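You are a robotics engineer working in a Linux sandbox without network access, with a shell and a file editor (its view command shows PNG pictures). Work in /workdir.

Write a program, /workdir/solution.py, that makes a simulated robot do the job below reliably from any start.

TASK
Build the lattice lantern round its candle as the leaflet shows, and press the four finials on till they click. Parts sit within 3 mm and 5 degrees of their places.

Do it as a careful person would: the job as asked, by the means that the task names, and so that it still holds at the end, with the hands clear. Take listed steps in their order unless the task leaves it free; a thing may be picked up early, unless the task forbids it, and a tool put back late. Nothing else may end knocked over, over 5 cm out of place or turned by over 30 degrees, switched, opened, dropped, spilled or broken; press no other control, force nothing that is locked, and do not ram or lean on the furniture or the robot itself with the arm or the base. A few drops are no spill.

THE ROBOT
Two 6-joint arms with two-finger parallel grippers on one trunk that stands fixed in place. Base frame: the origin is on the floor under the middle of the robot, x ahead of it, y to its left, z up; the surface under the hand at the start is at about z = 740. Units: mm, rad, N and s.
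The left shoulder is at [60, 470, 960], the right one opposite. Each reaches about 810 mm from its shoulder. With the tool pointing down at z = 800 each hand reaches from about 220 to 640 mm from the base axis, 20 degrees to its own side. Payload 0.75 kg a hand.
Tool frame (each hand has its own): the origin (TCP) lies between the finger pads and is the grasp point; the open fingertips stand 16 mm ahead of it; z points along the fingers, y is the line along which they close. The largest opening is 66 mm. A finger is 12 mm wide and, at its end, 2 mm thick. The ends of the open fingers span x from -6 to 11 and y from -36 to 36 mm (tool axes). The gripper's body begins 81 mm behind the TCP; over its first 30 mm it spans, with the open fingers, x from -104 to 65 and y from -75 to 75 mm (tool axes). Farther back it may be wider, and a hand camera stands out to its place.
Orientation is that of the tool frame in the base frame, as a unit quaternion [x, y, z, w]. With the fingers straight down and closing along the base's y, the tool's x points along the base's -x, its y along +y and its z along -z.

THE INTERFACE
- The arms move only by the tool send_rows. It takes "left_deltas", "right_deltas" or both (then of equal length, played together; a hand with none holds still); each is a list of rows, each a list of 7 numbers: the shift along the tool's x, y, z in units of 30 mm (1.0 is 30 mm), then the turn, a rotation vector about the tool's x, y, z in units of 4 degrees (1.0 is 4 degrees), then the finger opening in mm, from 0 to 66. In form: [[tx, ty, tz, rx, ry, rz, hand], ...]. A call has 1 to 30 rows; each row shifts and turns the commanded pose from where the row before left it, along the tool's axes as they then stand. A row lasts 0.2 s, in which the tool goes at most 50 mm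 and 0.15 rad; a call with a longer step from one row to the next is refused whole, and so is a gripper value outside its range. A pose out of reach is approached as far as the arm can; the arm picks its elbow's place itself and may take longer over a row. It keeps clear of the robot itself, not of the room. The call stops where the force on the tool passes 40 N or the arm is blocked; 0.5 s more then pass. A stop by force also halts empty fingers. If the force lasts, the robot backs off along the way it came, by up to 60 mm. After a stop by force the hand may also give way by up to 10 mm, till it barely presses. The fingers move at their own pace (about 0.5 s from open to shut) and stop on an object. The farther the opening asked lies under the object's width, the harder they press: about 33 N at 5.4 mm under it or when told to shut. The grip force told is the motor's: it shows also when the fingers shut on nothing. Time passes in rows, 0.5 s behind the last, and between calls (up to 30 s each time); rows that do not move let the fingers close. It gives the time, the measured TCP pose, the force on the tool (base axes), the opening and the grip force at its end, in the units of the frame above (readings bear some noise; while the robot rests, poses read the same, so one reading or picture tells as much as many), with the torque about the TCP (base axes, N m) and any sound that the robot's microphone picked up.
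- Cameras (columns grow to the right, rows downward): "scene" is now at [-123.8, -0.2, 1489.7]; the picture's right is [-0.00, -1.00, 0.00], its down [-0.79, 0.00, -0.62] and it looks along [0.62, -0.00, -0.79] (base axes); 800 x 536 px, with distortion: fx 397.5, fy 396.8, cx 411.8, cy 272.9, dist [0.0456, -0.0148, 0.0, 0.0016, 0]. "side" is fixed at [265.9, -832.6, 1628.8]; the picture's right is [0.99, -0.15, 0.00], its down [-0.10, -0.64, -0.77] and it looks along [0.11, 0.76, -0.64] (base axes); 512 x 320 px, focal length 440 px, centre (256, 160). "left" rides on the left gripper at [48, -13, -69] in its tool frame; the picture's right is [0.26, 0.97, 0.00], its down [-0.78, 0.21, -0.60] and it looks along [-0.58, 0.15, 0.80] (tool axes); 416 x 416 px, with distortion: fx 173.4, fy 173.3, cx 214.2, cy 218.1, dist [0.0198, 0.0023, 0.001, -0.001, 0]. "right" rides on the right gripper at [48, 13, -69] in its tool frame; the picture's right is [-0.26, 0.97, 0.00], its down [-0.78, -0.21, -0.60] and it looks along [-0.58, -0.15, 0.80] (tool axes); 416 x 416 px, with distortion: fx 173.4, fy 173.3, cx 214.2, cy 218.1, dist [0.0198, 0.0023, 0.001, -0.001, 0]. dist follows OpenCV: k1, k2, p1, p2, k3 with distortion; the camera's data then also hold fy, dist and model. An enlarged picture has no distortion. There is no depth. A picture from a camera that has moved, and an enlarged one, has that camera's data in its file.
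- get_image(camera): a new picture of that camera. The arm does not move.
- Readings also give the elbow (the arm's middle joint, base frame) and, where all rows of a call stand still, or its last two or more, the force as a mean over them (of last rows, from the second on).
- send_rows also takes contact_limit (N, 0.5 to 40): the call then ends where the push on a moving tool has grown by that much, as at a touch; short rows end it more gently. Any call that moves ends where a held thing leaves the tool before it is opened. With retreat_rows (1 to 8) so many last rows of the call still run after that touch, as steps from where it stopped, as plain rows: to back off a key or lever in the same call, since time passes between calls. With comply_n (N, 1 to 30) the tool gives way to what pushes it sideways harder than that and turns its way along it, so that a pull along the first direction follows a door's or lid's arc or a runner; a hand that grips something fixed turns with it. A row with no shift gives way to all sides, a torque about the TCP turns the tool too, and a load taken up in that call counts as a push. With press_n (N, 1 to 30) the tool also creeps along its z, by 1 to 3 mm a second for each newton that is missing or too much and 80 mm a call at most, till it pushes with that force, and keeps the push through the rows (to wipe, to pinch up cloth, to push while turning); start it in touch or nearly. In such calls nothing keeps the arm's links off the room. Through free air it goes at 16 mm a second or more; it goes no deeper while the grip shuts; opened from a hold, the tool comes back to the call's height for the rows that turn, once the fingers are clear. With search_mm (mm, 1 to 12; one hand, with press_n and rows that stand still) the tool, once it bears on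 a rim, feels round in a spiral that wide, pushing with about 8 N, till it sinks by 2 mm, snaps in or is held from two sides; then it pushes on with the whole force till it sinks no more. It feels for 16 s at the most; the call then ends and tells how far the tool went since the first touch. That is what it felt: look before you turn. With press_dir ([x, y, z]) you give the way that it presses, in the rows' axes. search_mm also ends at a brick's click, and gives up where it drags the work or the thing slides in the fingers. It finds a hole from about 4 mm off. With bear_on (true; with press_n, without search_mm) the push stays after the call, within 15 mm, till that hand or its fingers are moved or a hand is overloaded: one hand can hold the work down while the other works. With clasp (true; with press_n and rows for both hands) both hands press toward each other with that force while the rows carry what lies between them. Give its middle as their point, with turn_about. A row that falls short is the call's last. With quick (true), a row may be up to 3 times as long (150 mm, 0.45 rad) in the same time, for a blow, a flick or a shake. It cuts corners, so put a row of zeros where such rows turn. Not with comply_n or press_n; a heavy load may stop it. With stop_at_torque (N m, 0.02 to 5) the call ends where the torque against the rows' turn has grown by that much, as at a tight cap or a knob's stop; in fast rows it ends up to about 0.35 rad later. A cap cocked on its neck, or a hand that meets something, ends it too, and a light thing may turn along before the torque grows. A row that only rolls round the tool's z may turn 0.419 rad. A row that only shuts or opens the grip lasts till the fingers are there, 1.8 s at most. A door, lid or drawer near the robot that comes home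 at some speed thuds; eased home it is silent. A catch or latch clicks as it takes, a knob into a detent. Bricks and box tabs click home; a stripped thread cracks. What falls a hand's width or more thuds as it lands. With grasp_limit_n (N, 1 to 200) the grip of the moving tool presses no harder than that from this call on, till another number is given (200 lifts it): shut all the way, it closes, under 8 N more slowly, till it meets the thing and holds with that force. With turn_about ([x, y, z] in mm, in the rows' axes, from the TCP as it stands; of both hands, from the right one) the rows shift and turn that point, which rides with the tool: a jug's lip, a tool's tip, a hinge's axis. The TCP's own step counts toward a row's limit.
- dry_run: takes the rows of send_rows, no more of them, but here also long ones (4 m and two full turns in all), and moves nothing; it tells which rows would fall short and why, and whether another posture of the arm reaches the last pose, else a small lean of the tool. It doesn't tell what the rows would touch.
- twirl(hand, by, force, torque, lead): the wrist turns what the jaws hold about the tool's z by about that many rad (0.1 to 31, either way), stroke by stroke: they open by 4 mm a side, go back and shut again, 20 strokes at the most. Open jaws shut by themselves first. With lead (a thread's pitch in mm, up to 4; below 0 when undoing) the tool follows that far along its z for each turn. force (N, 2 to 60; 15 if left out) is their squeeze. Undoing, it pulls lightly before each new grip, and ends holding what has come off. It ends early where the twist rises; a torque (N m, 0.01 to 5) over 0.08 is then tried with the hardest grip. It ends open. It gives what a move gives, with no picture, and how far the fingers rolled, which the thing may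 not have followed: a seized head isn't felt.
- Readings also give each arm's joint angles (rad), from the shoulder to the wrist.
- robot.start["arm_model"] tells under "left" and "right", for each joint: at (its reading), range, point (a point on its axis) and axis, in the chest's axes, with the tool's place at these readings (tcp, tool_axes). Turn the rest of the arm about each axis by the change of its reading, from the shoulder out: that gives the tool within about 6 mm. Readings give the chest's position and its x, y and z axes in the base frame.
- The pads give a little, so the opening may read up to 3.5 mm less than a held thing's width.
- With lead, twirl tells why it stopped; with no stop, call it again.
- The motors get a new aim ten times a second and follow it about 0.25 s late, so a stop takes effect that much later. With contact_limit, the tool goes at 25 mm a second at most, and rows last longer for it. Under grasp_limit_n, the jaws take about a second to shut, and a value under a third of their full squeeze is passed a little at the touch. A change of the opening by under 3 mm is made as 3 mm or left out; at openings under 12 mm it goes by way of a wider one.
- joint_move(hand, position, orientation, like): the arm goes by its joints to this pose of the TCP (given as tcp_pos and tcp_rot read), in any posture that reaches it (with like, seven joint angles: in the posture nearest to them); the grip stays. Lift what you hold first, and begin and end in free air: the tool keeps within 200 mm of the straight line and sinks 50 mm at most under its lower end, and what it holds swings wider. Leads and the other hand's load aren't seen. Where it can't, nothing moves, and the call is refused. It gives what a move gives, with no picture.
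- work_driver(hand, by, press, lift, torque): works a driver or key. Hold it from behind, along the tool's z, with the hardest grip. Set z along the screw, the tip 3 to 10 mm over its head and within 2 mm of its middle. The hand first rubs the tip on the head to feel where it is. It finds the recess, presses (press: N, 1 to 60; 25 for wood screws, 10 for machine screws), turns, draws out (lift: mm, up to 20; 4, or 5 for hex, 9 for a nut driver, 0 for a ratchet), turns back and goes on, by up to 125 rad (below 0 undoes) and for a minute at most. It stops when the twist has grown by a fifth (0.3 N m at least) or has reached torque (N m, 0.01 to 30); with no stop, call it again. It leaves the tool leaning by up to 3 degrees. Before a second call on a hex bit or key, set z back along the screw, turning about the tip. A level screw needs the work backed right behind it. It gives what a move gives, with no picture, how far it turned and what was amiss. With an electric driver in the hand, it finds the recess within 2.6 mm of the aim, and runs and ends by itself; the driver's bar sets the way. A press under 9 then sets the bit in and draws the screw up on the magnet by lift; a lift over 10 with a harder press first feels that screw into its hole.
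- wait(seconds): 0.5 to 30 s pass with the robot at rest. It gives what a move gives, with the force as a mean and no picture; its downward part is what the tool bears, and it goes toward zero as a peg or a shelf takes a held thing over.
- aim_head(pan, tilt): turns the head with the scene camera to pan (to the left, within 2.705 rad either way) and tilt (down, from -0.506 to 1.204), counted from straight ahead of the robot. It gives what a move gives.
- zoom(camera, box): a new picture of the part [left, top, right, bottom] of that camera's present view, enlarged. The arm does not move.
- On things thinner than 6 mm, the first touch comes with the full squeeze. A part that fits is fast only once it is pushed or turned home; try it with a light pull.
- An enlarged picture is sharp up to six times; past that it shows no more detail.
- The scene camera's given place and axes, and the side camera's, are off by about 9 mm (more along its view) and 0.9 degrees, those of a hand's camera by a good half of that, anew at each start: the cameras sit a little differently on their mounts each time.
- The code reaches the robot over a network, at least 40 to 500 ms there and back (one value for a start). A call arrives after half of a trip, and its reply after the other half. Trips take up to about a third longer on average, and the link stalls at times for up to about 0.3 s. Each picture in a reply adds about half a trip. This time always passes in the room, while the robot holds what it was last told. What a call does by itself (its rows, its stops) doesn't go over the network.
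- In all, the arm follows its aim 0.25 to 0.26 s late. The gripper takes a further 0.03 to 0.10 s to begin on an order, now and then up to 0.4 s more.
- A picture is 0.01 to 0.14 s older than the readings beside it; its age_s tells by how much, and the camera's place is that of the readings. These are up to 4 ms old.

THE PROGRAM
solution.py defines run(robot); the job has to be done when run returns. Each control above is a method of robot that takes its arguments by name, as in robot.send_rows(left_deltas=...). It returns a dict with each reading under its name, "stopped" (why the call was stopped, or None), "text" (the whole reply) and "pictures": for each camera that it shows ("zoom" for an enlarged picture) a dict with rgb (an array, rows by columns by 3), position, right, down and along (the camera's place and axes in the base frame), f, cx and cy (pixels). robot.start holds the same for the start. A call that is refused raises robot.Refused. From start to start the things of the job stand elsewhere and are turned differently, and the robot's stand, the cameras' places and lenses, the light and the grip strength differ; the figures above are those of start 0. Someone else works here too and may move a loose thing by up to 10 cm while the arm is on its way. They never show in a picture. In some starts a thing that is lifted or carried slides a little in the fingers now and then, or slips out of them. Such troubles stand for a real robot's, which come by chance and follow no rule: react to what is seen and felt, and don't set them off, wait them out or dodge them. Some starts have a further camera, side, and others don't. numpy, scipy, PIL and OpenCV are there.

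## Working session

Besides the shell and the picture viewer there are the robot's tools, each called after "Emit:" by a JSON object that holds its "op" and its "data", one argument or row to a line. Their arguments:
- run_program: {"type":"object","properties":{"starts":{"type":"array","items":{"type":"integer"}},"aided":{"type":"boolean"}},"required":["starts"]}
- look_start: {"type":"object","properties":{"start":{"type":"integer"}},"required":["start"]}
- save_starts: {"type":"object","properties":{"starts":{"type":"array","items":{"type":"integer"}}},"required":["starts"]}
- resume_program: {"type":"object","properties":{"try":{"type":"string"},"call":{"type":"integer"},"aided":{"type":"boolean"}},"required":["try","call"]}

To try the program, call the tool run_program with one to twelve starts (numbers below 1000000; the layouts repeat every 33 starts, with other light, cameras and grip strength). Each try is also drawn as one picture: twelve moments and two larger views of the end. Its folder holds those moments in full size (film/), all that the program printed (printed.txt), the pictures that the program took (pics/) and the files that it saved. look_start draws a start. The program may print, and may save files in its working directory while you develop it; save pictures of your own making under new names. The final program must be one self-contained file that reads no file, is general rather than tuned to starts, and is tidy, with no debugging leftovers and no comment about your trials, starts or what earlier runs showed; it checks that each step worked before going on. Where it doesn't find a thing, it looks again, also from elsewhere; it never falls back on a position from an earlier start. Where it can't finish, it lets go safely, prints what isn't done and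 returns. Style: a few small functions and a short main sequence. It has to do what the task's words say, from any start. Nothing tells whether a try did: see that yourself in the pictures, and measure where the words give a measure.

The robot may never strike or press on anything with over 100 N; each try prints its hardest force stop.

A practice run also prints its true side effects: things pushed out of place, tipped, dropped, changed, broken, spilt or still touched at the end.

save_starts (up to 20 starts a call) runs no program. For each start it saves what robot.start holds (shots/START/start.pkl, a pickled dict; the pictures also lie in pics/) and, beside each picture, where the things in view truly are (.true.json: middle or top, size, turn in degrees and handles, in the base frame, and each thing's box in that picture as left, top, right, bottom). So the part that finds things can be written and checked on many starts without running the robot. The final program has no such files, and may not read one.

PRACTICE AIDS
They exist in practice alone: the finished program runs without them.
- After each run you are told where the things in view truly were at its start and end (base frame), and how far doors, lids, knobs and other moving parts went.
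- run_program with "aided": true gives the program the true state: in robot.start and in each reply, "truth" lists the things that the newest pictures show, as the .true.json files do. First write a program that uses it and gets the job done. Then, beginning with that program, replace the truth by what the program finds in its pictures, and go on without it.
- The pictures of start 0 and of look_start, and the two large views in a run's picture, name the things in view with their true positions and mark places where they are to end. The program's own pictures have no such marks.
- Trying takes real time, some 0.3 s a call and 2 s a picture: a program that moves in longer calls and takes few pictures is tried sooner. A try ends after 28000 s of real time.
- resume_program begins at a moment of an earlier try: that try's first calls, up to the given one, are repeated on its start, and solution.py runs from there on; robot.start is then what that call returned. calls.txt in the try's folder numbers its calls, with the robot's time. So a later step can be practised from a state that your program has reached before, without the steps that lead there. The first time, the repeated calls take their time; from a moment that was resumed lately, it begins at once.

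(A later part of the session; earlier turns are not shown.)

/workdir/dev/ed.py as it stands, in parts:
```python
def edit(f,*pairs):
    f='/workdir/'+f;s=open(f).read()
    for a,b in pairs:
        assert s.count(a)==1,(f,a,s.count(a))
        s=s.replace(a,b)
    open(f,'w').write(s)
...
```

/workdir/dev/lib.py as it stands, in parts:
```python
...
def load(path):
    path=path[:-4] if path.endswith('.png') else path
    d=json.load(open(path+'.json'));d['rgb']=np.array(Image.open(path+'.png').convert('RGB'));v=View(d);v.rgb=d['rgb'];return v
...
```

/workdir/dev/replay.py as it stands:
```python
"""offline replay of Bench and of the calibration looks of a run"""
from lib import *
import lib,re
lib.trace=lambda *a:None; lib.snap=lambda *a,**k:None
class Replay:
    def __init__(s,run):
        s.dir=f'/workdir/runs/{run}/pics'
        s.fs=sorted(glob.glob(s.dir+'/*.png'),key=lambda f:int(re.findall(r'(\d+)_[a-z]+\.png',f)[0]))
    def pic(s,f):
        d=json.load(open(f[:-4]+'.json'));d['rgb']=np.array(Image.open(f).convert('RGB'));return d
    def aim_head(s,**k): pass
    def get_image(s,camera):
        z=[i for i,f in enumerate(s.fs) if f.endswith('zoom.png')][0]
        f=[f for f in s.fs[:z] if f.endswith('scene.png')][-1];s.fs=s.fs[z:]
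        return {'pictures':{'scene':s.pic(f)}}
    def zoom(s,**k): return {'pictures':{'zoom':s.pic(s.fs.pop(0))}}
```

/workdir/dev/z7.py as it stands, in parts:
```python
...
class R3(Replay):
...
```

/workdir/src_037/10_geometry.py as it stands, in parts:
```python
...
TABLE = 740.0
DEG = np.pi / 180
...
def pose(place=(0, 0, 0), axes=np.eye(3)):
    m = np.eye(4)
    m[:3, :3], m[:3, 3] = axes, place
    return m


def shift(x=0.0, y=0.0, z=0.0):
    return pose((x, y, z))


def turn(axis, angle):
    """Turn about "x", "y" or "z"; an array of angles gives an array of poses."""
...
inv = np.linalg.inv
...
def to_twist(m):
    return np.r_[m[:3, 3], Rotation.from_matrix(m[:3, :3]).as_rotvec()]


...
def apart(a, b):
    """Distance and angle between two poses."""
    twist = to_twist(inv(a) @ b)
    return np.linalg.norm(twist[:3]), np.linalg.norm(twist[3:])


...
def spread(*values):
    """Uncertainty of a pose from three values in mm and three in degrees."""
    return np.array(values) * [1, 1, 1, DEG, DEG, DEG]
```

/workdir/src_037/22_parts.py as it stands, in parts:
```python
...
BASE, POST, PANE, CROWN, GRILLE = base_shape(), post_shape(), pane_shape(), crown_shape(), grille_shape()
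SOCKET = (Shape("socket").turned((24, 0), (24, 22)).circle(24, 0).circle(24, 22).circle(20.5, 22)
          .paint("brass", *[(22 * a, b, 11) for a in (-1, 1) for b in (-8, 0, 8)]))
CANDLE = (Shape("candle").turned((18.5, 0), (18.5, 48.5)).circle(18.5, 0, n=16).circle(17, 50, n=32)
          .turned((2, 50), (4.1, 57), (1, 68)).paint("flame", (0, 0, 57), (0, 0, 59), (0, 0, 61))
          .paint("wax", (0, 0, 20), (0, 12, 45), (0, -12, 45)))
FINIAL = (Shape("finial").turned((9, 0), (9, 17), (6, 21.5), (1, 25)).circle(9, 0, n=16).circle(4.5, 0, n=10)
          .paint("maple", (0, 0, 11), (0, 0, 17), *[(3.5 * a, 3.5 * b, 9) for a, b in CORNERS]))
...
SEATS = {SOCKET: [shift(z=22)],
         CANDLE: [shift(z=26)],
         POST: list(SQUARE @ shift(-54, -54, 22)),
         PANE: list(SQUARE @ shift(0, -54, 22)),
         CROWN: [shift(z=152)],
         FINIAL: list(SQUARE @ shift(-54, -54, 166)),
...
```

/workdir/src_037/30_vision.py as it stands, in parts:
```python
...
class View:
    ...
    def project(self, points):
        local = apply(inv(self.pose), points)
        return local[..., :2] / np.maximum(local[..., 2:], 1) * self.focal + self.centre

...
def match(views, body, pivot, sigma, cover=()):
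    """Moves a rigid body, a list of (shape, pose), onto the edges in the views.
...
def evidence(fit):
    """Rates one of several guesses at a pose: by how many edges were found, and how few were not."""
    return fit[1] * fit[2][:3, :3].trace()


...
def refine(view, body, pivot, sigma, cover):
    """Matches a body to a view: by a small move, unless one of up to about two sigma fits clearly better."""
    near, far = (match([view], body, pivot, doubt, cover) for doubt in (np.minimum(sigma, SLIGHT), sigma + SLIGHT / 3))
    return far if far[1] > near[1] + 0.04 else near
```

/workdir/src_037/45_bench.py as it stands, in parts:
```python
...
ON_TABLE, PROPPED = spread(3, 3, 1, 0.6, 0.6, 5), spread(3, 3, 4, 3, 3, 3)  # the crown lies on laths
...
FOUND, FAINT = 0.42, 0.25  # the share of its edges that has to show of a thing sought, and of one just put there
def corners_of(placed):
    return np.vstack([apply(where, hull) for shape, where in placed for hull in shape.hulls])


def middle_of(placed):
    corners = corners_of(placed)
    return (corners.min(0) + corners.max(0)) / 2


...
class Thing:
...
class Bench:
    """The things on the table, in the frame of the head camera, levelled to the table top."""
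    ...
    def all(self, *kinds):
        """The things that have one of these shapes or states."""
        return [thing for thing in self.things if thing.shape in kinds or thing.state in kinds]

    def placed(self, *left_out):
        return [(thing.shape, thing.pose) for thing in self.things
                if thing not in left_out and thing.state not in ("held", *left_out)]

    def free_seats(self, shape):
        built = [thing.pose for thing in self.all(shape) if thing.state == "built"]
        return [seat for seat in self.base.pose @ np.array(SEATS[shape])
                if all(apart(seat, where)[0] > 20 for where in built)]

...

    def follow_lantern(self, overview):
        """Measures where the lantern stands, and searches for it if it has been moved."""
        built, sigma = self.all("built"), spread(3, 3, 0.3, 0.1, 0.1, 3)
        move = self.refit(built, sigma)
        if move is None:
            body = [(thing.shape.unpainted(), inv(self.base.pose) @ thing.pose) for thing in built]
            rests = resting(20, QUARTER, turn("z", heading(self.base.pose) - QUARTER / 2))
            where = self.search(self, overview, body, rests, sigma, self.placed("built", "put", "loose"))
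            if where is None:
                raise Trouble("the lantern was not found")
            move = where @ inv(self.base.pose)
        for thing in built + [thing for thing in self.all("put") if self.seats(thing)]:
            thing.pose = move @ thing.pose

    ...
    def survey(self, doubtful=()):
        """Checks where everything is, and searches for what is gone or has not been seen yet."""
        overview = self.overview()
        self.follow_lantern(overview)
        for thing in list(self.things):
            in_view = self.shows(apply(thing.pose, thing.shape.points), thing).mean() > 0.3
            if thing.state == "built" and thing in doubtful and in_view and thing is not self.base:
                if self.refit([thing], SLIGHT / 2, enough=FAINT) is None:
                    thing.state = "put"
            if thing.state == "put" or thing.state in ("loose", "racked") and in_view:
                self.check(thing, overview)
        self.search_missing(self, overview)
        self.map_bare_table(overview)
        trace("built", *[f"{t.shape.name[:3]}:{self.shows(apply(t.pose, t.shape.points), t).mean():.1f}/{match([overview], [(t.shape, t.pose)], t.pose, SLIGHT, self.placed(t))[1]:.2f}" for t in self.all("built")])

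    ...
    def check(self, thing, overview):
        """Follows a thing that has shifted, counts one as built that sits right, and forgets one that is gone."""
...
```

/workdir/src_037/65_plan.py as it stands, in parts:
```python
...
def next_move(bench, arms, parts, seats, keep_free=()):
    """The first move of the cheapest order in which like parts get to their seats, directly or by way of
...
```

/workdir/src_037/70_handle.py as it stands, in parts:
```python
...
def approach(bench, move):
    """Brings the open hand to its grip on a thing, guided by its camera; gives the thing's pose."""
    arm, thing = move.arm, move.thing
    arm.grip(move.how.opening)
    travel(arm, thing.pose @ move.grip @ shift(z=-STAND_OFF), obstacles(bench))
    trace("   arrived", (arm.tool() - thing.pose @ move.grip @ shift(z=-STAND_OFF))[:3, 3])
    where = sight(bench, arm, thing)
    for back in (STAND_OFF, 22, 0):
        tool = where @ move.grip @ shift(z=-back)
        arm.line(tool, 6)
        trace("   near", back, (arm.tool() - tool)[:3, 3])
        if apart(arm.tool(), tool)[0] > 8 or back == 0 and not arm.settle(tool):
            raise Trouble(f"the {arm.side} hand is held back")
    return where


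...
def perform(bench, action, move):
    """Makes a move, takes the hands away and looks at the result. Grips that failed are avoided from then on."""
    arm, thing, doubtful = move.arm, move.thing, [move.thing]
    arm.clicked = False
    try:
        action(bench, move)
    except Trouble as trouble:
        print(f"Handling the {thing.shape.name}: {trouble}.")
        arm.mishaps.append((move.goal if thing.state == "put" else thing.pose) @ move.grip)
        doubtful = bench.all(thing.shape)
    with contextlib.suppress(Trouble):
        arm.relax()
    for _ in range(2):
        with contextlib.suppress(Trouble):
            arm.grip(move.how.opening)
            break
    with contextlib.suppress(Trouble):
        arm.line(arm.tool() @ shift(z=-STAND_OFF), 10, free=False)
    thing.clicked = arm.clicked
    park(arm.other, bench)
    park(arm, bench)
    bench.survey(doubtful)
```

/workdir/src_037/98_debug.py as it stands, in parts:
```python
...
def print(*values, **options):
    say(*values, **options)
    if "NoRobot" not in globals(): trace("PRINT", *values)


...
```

View /workdir/pics/a.png

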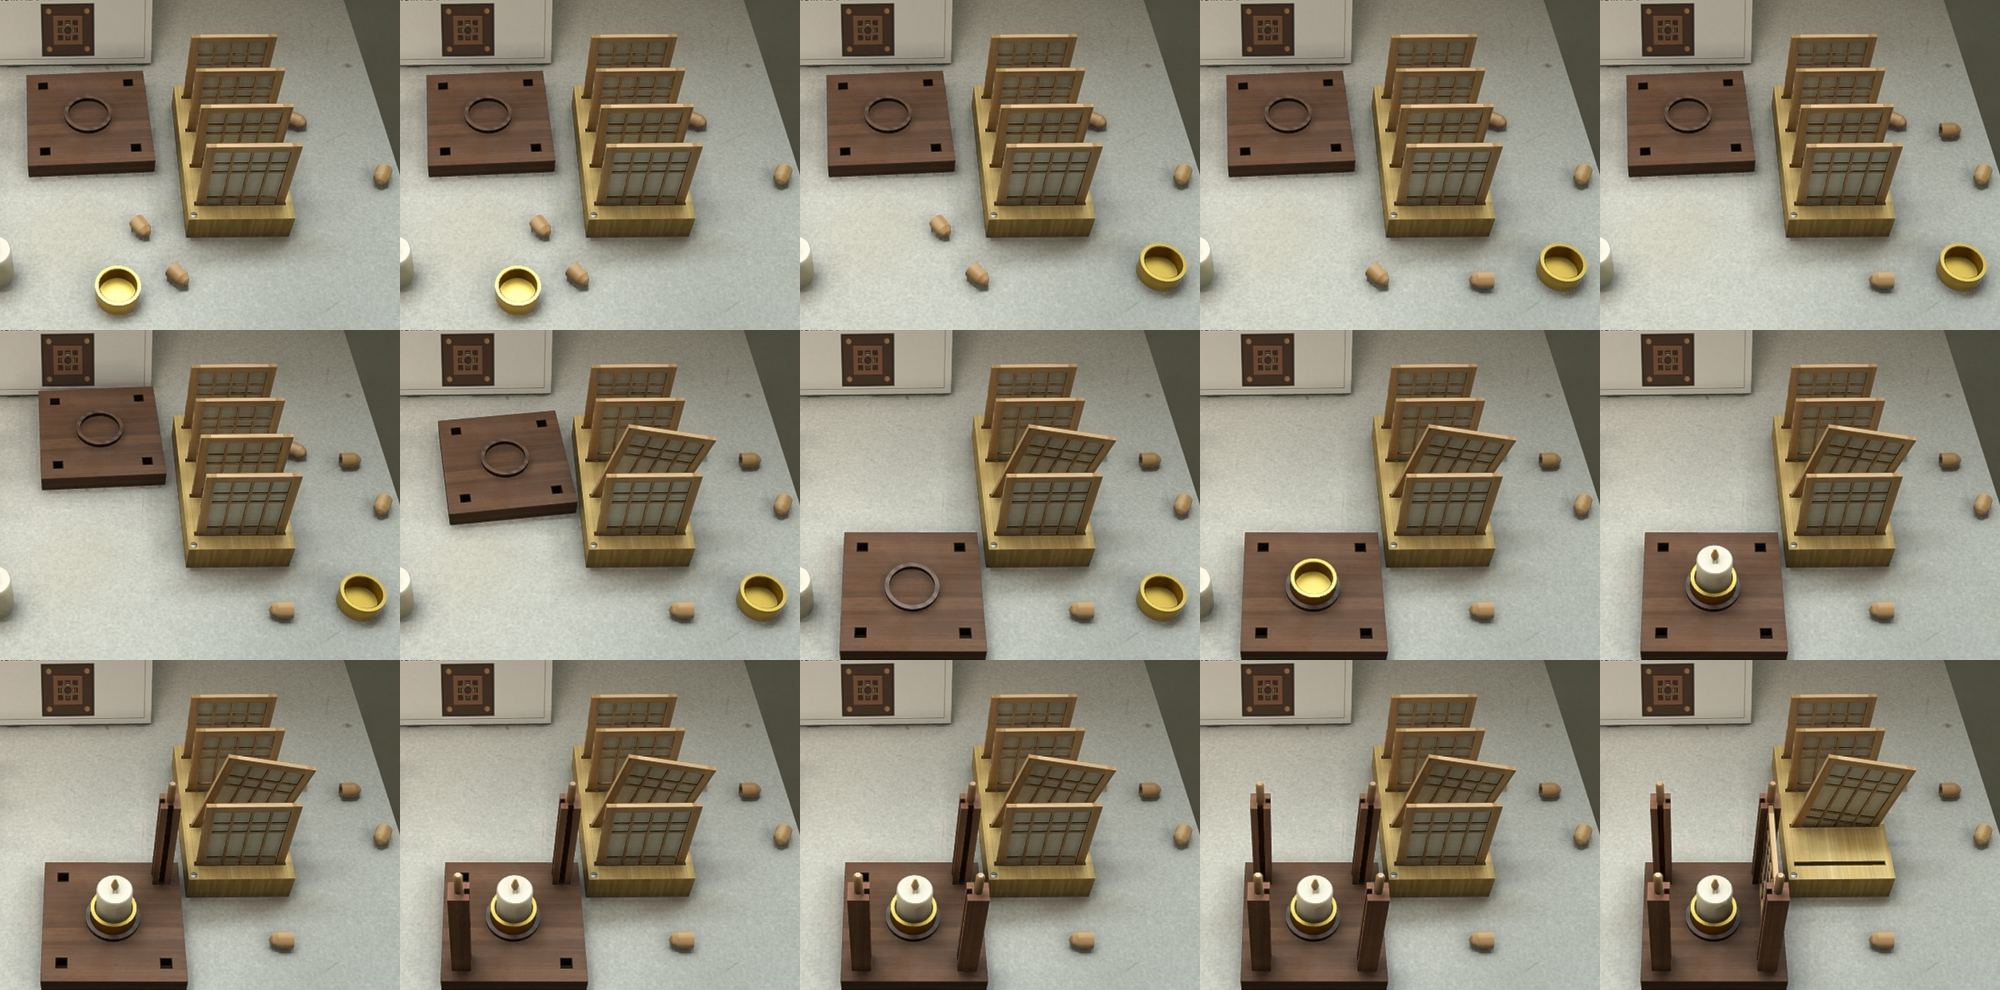

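```bash
cd /workdir/dev; cat > z8.py <<'E'
from z7 import *
cv2.setNumThreads(2)
run='037_start254';t0=time.time()
b=Bench(R3(run),0,.9);print(time.time()-t0,[(t.shape.name,t.state) for t in b.things])
b.robot=None
pickle.dump([(t.shape.name,t.pose,t.state) for t in b.things],open('z8.pkl','wb'))
P=f'../runs/{run}/pics/'
fs=sorted(glob.glob(P+'*_zoom.json'),key=lambda f:int(re.findall(r'(\d+)_zoom',f)[0]))
for f in fs:
    n=int(f.split('/')[-1][:-10]);j=json.load(open(f))
    if j['position'][2]>1400 and n in (220,*range(246,260)):
        v=load(f[:-5]+'.png');v.pose=b.wide.pose
        for k,t in enumerate(b.all(PANE)):
            c=v.project(corners_of([(PANE,t.pose)]))
            if c.min()<0 or c[:,0].max()>800 or c[:,1].max()>536: continue
            out=[]
            for a in (0,-6,6,-12,12,-18,18,-24,24):
                w=t.pose@shift(z=45*abs(np.sin(a*DEG)))@turn('y',a*DEG)
                piv=pose(middle_of([(PANE,w)]),t.pose[:3,:3])
                fit=match([v],[(PANE,w)],piv,spread(3,1,3,1,3,1),b.placed(t))
                out.append(f'{a}:{fit[1]:.2f}/{evidence(fit):.0f}/{to_twist(inv(t.pose)@fit[0]@w)[4]/DEG:.0f}')
            m,q,_=refine(v,[(PANE,t.pose)],pose(middle_of([(PANE,t.pose)])),ON_TABLE,b.placed(t))
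            print(n,round(j['f']),k,t.pose[:2,3].round(),f'refine {q:.2f} {apart(t.pose,m@t.pose)[0]:.1f}',*out)
E
timeout 200 python z8.py; grep -n "^def evidence" -A6 ../src/*.py; grep -n "^def refine" -A16 ../src/*.py; grep -n "^def match" -A32 ../src/*.py
```

```text
8.721647500991821 [('post rack', 'fixed'), ('post', 'racked'), ('post', 'racked'), ('post', 'racked'), ('post', 'racked'), ('pane rack', 'fixed'), ('pane', 'racked'), ('pane', 'racked'), ('pane', 'racked'), ('pane', 'racked'), ('base', 'built'), ('crown', 'loose'), ('grille', 'loose'), ('socket', 'loose'), ('candle', 'loose'), ('finial', 'loose'), ('finial', 'loose'), ('finial', 'loose')]
220 810 0 [ 407. -173.] refine 0.65 0.5 0:0.64/14/-0 -6:0.63/14/-0 6:0.63/14/0 -12:0.37/5/-10 12:0.25/2/6 -18:0.22/2/-14 18:0.19/1/22 -24:0.21/2/-23 24:0.18/1/23
220 810 1 [ 461. -173.] refine 0.63 0.2 0:0.63/10/-1 -6:0.63/10/-1 6:0.60/9/0 -12:0.40/4/-10 12:0.29/2/6 -18:0.23/1/-14 18:0.21/1/14 -24:0.22/1/-21 24:0.18/1/22
220 810 2 [ 515. -172.] refine 0.66 0.3 0:0.66/10/-0 -6:0.65/10/-1 6:0.41/4/1 -12:0.38/3/-9 12:0.18/1/13 -18:0.21/1/-21 18:0.19/1/15 -24:0.20/1/-21 24:0.15/1/22
220 810 3 [ 569. -172.] refine 0.69 0.3 0:0.69/9/-0 -6:0.64/8/-1 6:0.66/9/0 -12:0.24/1/-8 12:0.35/2/3 -18:0.17/1/-17 18:0.15/0/18 -24:0.14/0/-27 24:0.12/0/23
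246 810 0 [ 407. -173.] refine 0.65 0.5 0:0.64/14/-0 -6:0.63/14/-1 6:0.63/14/0 -12:0.38/5/-10 12:0.21/2/8 -18:0.22/2/-21 18:0.18/1/20 -24:0.22/2/-25 24:0.19/1/23
246 810 1 [ 461. -173.] refine 0.28 7.1 0:0.29/2/1 -6:0.34/3/-9 6:0.64/10/12 -12:0.38/4/-10 12:0.66/11/12 -18:0.24/2/-18 18:0.65/11/13 -24:0.22/1/-19 24:0.27/2/20
246 810 2 [ 515. -172.] refine 0.63 0.4 0:0.63/9/-0 -6:0.62/9/-1 6:0.63/9/-0 -12:0.38/3/-9 12:0.21/1/11 -18:0.19/1/-16 18:0.21/1/18 -24:0.19/1/-25 24:0.14/0/28
246 810 3 [ 569. -172.] refine 0.69 0.3 0:0.68/9/-0 -6:0.64/8/-1 6:0.66/9/0 -12:0.24/1/-8 12:0.35/2/3 -18:0.17/1/-17 18:0.17/1/16 -24:0.15/1/-23 24:0.14/0/24
249 2331 0 [ 407. -173.] refine 0.71 0.6 0:0.72/141/-0 -6:0.69/135/-0 6:0.68/131/-0 -12:0.30/25/-10 12:0.32/31/0 -18:0.16/7/-16 18:0.11/4/22 -24:0.16/8/-24 24:0.10/3/24
249 2331 1 [ 461. -173.] refine 0.36 7.8 0:0.18/7/0 -6:0.30/19/-10 6:0.76/121/13 -12:0.32/21/-10 12:0.77/125/13 -18:0.17/6/-14 18:0.77/125/13 -24:0.11/3/-25 24:0.14/4/18
249 2331 2 [ 515. -172.] refine 0.62 0.3 0:0.62/73/-0 -6:0.60/68/-0 6:0.37/25/1 -12:0.31/17/-9 12:0.36/24/1 -18:0.28/15/-10 18:0.12/3/16 -24:0.12/3/-27 24:0.10/2/21
250 2339 1 [ 461. -173.] refine 0.26 10.9 0:0.16/6/0 -6:0.33/22/-9 6:0.77/123/13 -12:0.35/25/-10 12:0.77/125/13 -18:0.14/4/-18 18:0.34/25/13 -24:0.11/3/-21 24:0.13/4/18
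250 2339 2 [ 515. -172.] refine 0.61 0.3 0:0.62/72/-0 -6:0.59/66/-0 6:0.35/23/1 -12:0.31/18/-9 12:0.33/21/0 -18:0.26/13/-10 18:0.12/3/12 -24:0.10/2/-26 24:0.10/2/25
250 2339 3 [ 569. -172.] refine 0.58 0.3 0:0.59/58/-0 -6:0.54/51/-0 6:0.56/54/-0 -12:0.23/9/-3 12:0.39/24/0 -18:0.12/2/-14 18:0.10/1/15 -24:0.08/1/-24 24:0.10/2/24
251 2341 1 [ 461. -173.] refine 0.34 12.2 0:0.18/7/0 -6:0.29/17/-9 6:0.76/123/13 -12:0.33/23/-10 12:0.77/125/13 -18:0.15/5/-18 18:0.76/124/13 -24:0.15/5/-18 24:0.31/23/13
251 2341 2 [ 515. -172.] refine 0.62 0.3 0:0.62/74/-0 -6:0.60/69/-0 6:0.35/24/0 -12:0.32/20/-10 12:0.33/21/0 -18:0.28/16/-10 18:0.14/4/14 -24:0.09/1/-25 24:0.11/2/21
251 2341 3 [ 569. -172.] refine 0.60 0.4 0:0.61/63/-0 -6:0.56/54/-0 6:0.58/57/-0 -12:0.17/5/-7 12:0.36/21/0 -18:0.10/2/-14 18:0.10/2/14 -24:0.08/1/-22 24:0.10/2/24
252 2314 0 [ 407. -173.] refine 0.73 0.6 0:0.74/147/-0 -6:0.71/138/-0 6:0.33/31/0 -12:0.30/24/-10 12:0.33/31/0 -18:0.17/9/-16 18:0.13/5/22 -24:0.11/4/-20 24:0.12/4/25
252 2314 1 [ 461. -173.] refine 0.34 12.3 0:0.17/6/1 -6:0.30/18/-10 6:0.77/122/13 -12:0.33/22/-10 12:0.78/125/13 -18:0.19/8/-14 18:0.35/26/13 -24:0.12/4/-18 24:0.15/5/18
252 2314 2 [ 515. -172.] refine 0.60 0.2 0:0.61/69/-0 -6:0.59/64/-0 6:0.35/23/1 -12:0.32/19/-9 12:0.34/22/0 -18:0.28/16/-10 18:0.13/3/18 -24:0.14/4/-27 24:0.11/2/20
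253 2339 0 [ 407. -173.] refine 0.72 0.7 0:0.73/146/-0 -6:0.70/139/-0 6:0.69/136/-0 -12:0.31/27/-10 12:0.31/28/1 -18:0.17/8/-16 18:0.15/7/23 -24:0.12/5/-25 24:0.10/3/23
253 2339 1 [ 461. -173.] refine 0.35 12.5 0:0.19/8/1 -6:0.30/18/-10 6:0.76/124/13 -12:0.31/21/-10 12:0.77/126/13 -18:0.12/3/-20 18:0.35/27/13 -24:0.13/4/-21 24:0.16/6/20
253 2339 2 [ 515. -172.] refine 0.61 0.2 0:0.61/71/-0 -6:0.59/67/-0 6:0.36/24/0 -12:0.32/19/-10 12:0.35/23/0 -18:0.28/16/-10 18:0.11/2/19 -24:0.11/3/-23 24:0.10/2/24
254 2341 1 [ 461. -173.] refine 0.35 7.4 0:0.17/6/-2 -6:0.31/20/-10 6:0.77/124/13 -12:0.33/23/-10 12:0.77/126/13 -18:0.15/5/-21 18:0.34/26/13 -24:0.13/4/-18 24:0.14/4/19
254 2341 2 [ 515. -172.] refine 0.61 0.3 0:0.62/72/-0 -6:0.59/67/-0 6:0.36/24/0 -12:0.28/14/-10 12:0.33/20/0 -18:0.13/4/-20 18:0.14/4/14 -24:0.14/4/-27 24:0.10/2/20
254 2341 3 [ 569. -172.] refine 0.59 0.3 0:0.59/59/-0 -6:0.54/52/-0 6:0.57/55/-0 -12:0.22/9/-2 12:0.36/22/0 -18:0.10/2/-16 18:0.09/1/14 -24:0.06/1/-26 24:0.09/1/24
255 2341 1 [ 461. -173.] refine 0.35 12.2 0:0.15/5/-1 -6:0.29/17/-9 6:0.77/125/13 -12:0.33/23/-10 12:0.78/127/13 -18:0.15/5/-20 18:0.77/128/13 -24:0.14/5/-19 24:0.32/24/13
255 2341 2 [ 515. -172.] refine 0.63 0.2 0:0.63/75/-0 -6:0.61/71/-0 6:0.36/24/0 -12:0.31/18/-10 12:0.35/24/0 -18:0.26/14/-10 18:0.12/3/22 -24:0.15/4/-27 24:0.08/1/21
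255 2341 3 [ 569. -172.] refine 0.60 0.3 0:0.61/62/-0 -6:0.56/54/-0 6:0.58/58/-0 -12:0.23/10/-2 12:0.36/21/0 -18:0.10/2/-14 18:0.10/2/14 -24:0.09/1/-23 24:0.09/1/24
256 2339 0 [ 407. -173.] refine 0.72 0.7 0:0.72/144/-0 -6:0.69/136/-0 6:0.68/134/-0 -12:0.29/24/-10 12:0.32/31/0 -18:0.16/7/-16 18:0.15/7/23 -24:0.13/5/-24 24:0.09/3/24
256 2339 1 [ 461. -173.] refine 0.32 12.2 0:0.18/7/0 -6:0.29/17/-10 6:0.76/123/13 -12:0.32/22/-10 12:0.77/126/13 -18:0.15/5/-19 18:0.76/125/13 -24:0.12/3/-18 24:0.32/24/13
256 2339 2 [ 515. -172.] refine 0.62 0.2 0:0.63/74/-0 -6:0.60/69/-0 6:0.36/24/0 -12:0.31/18/-10 12:0.35/24/0 -18:0.27/14/-10 18:0.10/2/23 -24:0.10/2/-27 24:0.10/2/20
257 2336 1 [ 461. -173.] refine 0.36 7.4 0:0.19/7/-0 -6:0.30/19/-10 6:0.77/124/13 -12:0.32/21/-10 12:0.78/126/13 -18:0.18/7/-14 18:0.76/125/13 -24:0.13/4/-17 24:0.15/5/21
257 2336 2 [ 515. -172.] refine 0.61 0.2 0:0.61/71/-0 -6:0.39/32/-0 6:0.36/24/0 -12:0.29/16/-9 12:0.35/23/0 -18:0.24/11/-10 18:0.13/3/18 -24:0.11/2/-27 24:0.06/1/21
257 2336 3 [ 569. -172.] refine 0.59 0.3 0:0.60/60/-0 -6:0.55/52/-0 6:0.36/22/0 -12:0.23/10/-2 12:0.36/21/-0 -18:0.09/2/-13 18:0.09/1/15 -24:0.10/2/-24 24:0.09/2/26
258 2314 0 [ 407. -173.] refine 0.74 0.6 0:0.74/148/-0 -6:0.70/136/-0 6:0.32/29/0 -12:0.31/26/-10 12:0.29/25/1 -18:0.16/8/-16 18:0.12/4/21 -24:0.12/4/-21 24:0.09/3/24
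258 2314 1 [ 461. -173.] refine 0.35 7.4 0:0.18/6/0 -6:0.33/22/-10 6:0.76/120/13 -12:0.34/25/-10 12:0.77/123/13 -18:0.18/7/-14 18:0.76/122/13 -24:0.13/4/-19 24:0.14/4/19
258 2314 2 [ 515. -172.] refine 0.62 0.2 0:0.62/71/-0 -6:0.38/30/-0 6:0.35/23/0 -12:0.31/18/-9 12:0.34/22/0 -18:0.28/15/-10 18:0.10/2/23 -24:0.11/3/-27 24:0.10/2/25
259 2312 1 [ 461. -173.] refine 0.21 5.8 0:0.17/6/0 -6:0.34/23/-10 6:0.76/120/13 -12:0.34/23/-10 12:0.77/123/13 -18:0.19/8/-14 18:0.77/123/13 -24:0.13/4/-19 24:0.14/4/20
259 2312 2 [ 515. -172.] refine 0.62 0.2 0:0.62/72/-0 -6:0.39/31/-0 6:0.37/25/0 -12:0.32/19/-10 12:0.36/24/0 -18:0.27/14/-10 18:0.13/3/14 -24:0.13/4/-28 24:0.09/1/20
259 2312 3 [ 569. -172.] refine 0.58 0.3 0:0.59/58/-0 -6:0.54/50/-0 6:0.34/20/-0 -12:0.20/7/-3 12:0.39/23/0 -18:0.10/2/-14 18:0.09/1/13 -24:0.12/3/-24 24:0.09/1/24
../src/30_vision.py:128:def evidence(fit):
../src/30_vision.py-129-    """Rates one of several guesses at a pose: by how many edges were found, and how few were not."""
../src/30_vision.py-130-    return fit[1] * fit[2][:3, :3].trace()
../src/30_vision.py-131-
../src/30_vision.py-132-
../src/30_vision.py-133-SLIGHT = spread(1.2, 1.2, 1.2, 0.5, 1, 0.5)
../src/30_vision.py-134-
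../src/30_vision.py:136:def refine(view, body, pivot, sigma, cover):
../src/30_vision.py-137-    """Matches a body to a view: by a small move, unless one of up to about two sigma fits clearly better."""
../src/30_vision.py-138-    near, far = (match([view], body, pivot, doubt, cover) for doubt in (np.minimum(sigma, SLIGHT), sigma + SLIGHT / 3))
../src/30_vision.py-139-    return far if far[1] > near[1] + 0.04 else near
../src/30_vision.py:91:def match(views, body, pivot, sigma, cover=()):
../src/30_vision.py-92-    """Moves a rigid body, a list of (shape, pose), onto the edges in the views.
../src/30_vision.py-93-
../src/30_vision.py-94-    Sigma is its uncertainty about the pivot. Returns the move, the share of its edges that were
../src/30_vision.py-95-    found, and the information that the views give about a twist of the moved pivot."""
../src/30_vision.py-96-    def measure(twist, reach):
../src/30_vision.py-97-        frame = pivot @ from_twist(twist)
../src/30_vision.py-98-        placed = [(shape, frame @ inv(pivot) @ where) for shape, where in body]
../src/30_vision.py-99-        contrasts, rates = [np.zeros((0, 2 * reach + 1), np.float32)], [np.zeros((0, 6))]
../src/30_vision.py-100-        for view, (i, part) in itertools.product(views, enumerate(placed)):
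../src/30_vision.py-101-            points, tangents = view.edges(*part, [*placed[:i], *placed[i + 1:], *cover])
../src/30_vision.py-102-            if len(points):
../src/30_vision.py-103-                contrast, rate = view.across(points, tangents, reach)
../src/30_vision.py-104-                rate = rate @ pivot[:3, :3]
../src/30_vision.py-105-                contrasts.append(contrast)
../src/30_vision.py-106-                rates.append(np.c_[rate, np.cross((points - frame[:3, 3]) @ pivot[:3, :3], rate)])
../src/30_vision.py-107-        return np.vstack(contrasts), np.vstack(rates)
../src/30_vision.py-108-
../src/30_vision.py-109-    twist, reach = np.zeros(6), 2
../src/30_vision.py-110-    for stage, size in enumerate((0, 1, 1 / 3, 3, 2, 1.5, 1.2, 1.2)):
../src/30_vision.py-111-        contrast, rates = measure(twist, reach)
../src/30_vision.py-112-        if len(rates) < 8:
../src/30_vision.py-113-            return np.eye(4), 0.0, np.zeros((6, 6))
../src/30_vision.py-114-        if stage == 0:
../src/30_vision.py-115-            expected = len(rates)
../src/30_vision.py-116-            reach = int(np.clip(2.5 * np.percentile(np.linalg.norm(rates * sigma, axis=1), 90), 7, 90))
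../src/30_vision.py-117-        elif stage < 3:
../src/30_vision.py-118-            twist = twist + coarse_step(contrast, rates, sigma * size)
../src/30_vision.py-119-            reach = max(reach // 3, 7) if stage == 1 else 7
../src/30_vision.py-120-        else:
../src/30_vision.py-121-            offset, weight = nearest_edges(contrast, size)
../src/30_vision.py-122-            information = rates.T @ (rates * weight[:, None]) / 4
../src/30_vision.py-123-            twist = twist + np.linalg.solve(information + np.diag(sigma ** -2),
```

```bash
cd /workdir/dev; python - <<'E'
from ed import *
edit('src/45_bench.py',
('''            if thing.state == "built" and thing in doubtful and in_view and thing is not self.base:
''','''            if thing.state == "built" and thing in doubtful and in_view and not (thing is self.base or thing.clicked):
'''),
('''    def follow_lantern(self, overview):
''','''    def refit_askew(self, pane):
        """The move that tips a pane sideways in its slot as a picture shows it; None if no such move fits."""
        view, fits = self.view(corners_of([(PANE, pane.pose)]), 20), []
        for angle in np.arange(-24, 25, 8) * DEG:
            where = pane.pose @ shift(z=45 * abs(np.sin(angle))) @ turn("y", angle)
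            pivot = pose(middle_of([(PANE, where)]), pane.pose[:3, :3])
            fits.append((*match([view], [(PANE, where)], pivot, spread(3, 1, 3, 1, 3, 1), self.placed(pane)), where))
        move, quality, _, where = max(fits, key=evidence)
        return move @ where @ inv(pane.pose) if quality > FOUND + 0.1 else None

    def follow_lantern(self, overview):
'''),
('''        if move is None:
            self.things.remove(thing)
''','''        if move is None and thing.shape is PANE and thing.state == "racked":
            move = self.refit_askew(thing)
        if move is None:
            self.things.remove(thing)
'''))
edit('src/70_handle.py',
('''    arm, thing, doubtful = move.arm, move.thing, [move.thing]
    arm.clicked = False
''','''    arm, thing = move.arm, move.thing
    arm.clicked, doubtful = False, [] if thing.shape is FINIAL else [thing]  # a finial is checked by its click
'''))
E
sed -n 164,300p ../src/65_plan.py; sed -n 88,112p ../src/50_arm.py
```

```text
def pressing_move(bench, arms, finial):
    costs = grip_costs(arms, ASTRIDE, finial.pose, 5, obstacles(bench, finial)).sum(0)
    if costs.min() == np.inf:
        raise Trouble("no hand can press a finial")
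    return Move(arms, finial, ASTRIDE, finial.pose, costs, costs)


def slide_path(start, goal):
    angle, way = heading(goal @ inv(start)), (goal - start)[:3, 3] * [1, 1, 0]
    return [pose(start[:3, 3] + share * way) @ turn("z", share * angle) @ pose(axes=start[:3, :3])
            for share in np.linspace(0, 1, 12)]


def gap_to_base(path, thing):
    points = apply(inv(np.array(path)), apply(thing.pose, thing.shape.points))
    return BASE.distance(points * [1, 1, 0] + [0, 0, 9]).min()


def in_the_way(bench, path):
    """The loose things that the base would touch on this path, or that no hand could get at beside the lantern."""
    return [thing for thing in bench.all("loose")
            if gap_to_base(path, thing) < min(8, gap_to_base(path[:1], thing) - 0.5)
            or gap_to_base(path[-1:], thing) < {FINIAL: 50, GRILLE: 25}.get(thing.shape, 12)]


def rate_sites(bench, arms):
    """Sites for the base between the racks, each with the cost of putting in posts and panes there."""
    racks = bench.all(POST_RACK, PANE_RACK)
    middle = np.mean([rack.pose[1, 3] for rack in racks]) + 20
    for x, y, angle in itertools.product((95, 115, 135), range(-40, 41, 20), np.arange(6) * 15 * DEG):
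        site, total = shift(bench.low[0] + x, middle + y, TABLE) @ turn("z", angle), 0
        if any(gap_to_base([site], rack) < 8 for rack in racks):
            continue
        for shape, groups in ((POST, []), (PANE, [[(POST, site @ seat) for seat in SEATS[POST]]])):
            how, starts = HANDLING[shape], [thing.pose for thing in bench.all(shape)] + bench.slots(shape)
            takings, puttings = (np.array([grip_costs(arms, how, at, rise, *groups).sum(0).min(1) for at in places])
                                 for places, rise in ((starts, LIFT), (site @ np.array(SEATS[shape]), how.rise)))
            direct = np.minimum((takings[:, None] + puttings).min((2, 3)), 50)
            costs = np.minimum(direct[:4], direct.min(0) + 2 * REGRASP)
            total += costs[linear_sum_assignment(costs)].sum()
        yield total, site


def next_site_move(bench, arms, sites):
    """The next move toward the best site that can be cleared: of a thing that is in the way, or of the base."""
    start, how, options = bench.base.pose, HANDLING[BASE], []
    for total, site in sites:
        path = slide_path(start, min(site @ SQUARE, key=lambda twin: apart(start, twin)[1]))
        if all(gap_to_base(path, rack) > 2 for rack in bench.all(POST_RACK, PANE_RACK)):
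            options.append((total + 0.7 * len(in_the_way(bench, path)), path))
    for _, path in sorted(options, key=lambda option: option[0]):
        site, blocking = path[-1], in_the_way(bench, path)
        placed = obstacles(bench, bench.base, *blocking)
        costs = sum(grip_costs(arms, how, where, 5, placed).sum(0) for where in (start, site))
        if costs.min() == np.inf:
            continue
        trace("site", _, site[:2, 3], heading(site) / DEG % 90, costs.min())
        if not blocking:
            return Move(arms, bench.base, how, site, costs, costs)
        keep_free = [(BASE, where) for where in path] + [(Shape().block(110, 0, 22), site)]
        for thing in blocking:
            with contextlib.suppress(Trouble):
                return next_move(bench, arms, [thing], [site @ SEATS[thing.shape][0]], keep_free)
    raise Trouble("the base cannot be brought within reach")
        axes = Rotation.from_quat(reply[self.side + "_tcp_rot"]).as_matrix()
        self.locate(pose(reply[self.side + "_tcp_pos"], axes), 6e-4)

    def send(self, aims):
        """One row for each aim."""
        path = np.vstack([self.aim, *aims])
        poses = self.nominal(path - self.droop(path))
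        units = np.array([30.0] * 3 + [4 * DEG] * 3)
        rows = [[*map(float, to_twist(step) / units), float(self.opening)] for step in inv(poses[:-1]) @ poses[1:]]
        for first in range(0, len(rows), 30):
            try:
                self.read(self.robot.send_rows(**{self.side + "_deltas": rows[first:first + 30]}))
            except self.robot.Refused as refusal:
                raise Trouble(refusal) from None
            heard = self.reply["text"].partition("heard:")[2].partition("\n")[0]
            for sound in re.findall("snap|click|pop", heard):
                self.clicked = sound != "pop"  # a finial pops as it comes loose again
            trace("HEARD", heard) if heard else None
            if self.reply["stopped"]:
                self.lose_aim()
                raise Trouble(self.reply["stopped"])
        self.aim = np.array(aims[-1])

    def lose_aim(self):
        self.aim = self.q.copy()
```

```bash
cd /workdir/dev; cat > z9.py <<'E'
from z7 import *
cv2.setNumThreads(2)
run='037_start254';t0=time.time()
b=Bench(R3(run),0,.9)
P=f'../runs/{run}/pics/'
def view(points,margin=10):
    v=load(P+'249_zoom.png');v.pose=b.wide.pose;return v
b.view=view
ov=load(P+'246_zoom.png');ov.pose=b.wide.pose
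for t in b.all(PANE): b.check(t,ov)
for t in b.all(PANE): b.check(t,ov);print(t.state,t.pose[:3,3],t.pose[:3,2])
f=sorted(glob.glob('../runs/036_start240/ck*.pkl'),key=lambda f:int(re.findall(r'ck(\d+)',f)[0]))[0]
_,arms=ck(f[8:])
b.base.pose=shift(333,-38,TABLE)@turn('z',-91*DEG)
for t in b.all(POST,SOCKET,CANDLE): b.things.remove(t)
for sh in (SOCKET,CANDLE,POST):
    for s in SEATS[sh]: b.things.append(Thing(sh,b.base.pose@s,'built'))
while b.free_seats(PANE):
    m=next_move(b,arms,[t for t in b.all(PANE) if t.state!='built'],b.free_seats(PANE))
    seat=any(apart(s,m.goal)[0]<1 for s in b.free_seats(PANE))
    print(m.thing.state,m.thing.pose[:3,3],'->',m.goal[:3,3],m.arm.side,round(m.cost,2),seat)
    m.thing.pose,m.thing.state=m.goal,'built' if seat else 'racked'
E
timeout 120 python z9.py
```

```text
racked [ 407.2  -173.47  745.99] [-0.  0.  1.]
loose [ 462.24 -169.83  755.21] [-0.02 -0.22  0.97]
racked [ 515.19 -172.32  746.  ] [-0.  0.  1.]
racked [ 569.19 -171.74  746.  ] [-0.  0.  1.]
racked [ 407.2  -173.47  745.99] -> [279.01 -37.06 762.  ] right 0.0 True
loose [ 462.24 -169.83  755.21] -> [332.06 -91.99 762.  ] right 0.0 True
racked [ 515.19 -172.32  746.  ] -> [386.99 -38.94 762.  ] right 0.13 True
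racked [ 569.19 -171.74  746.  ] -> [333.94  15.99 762.  ] right 0.71 True
```

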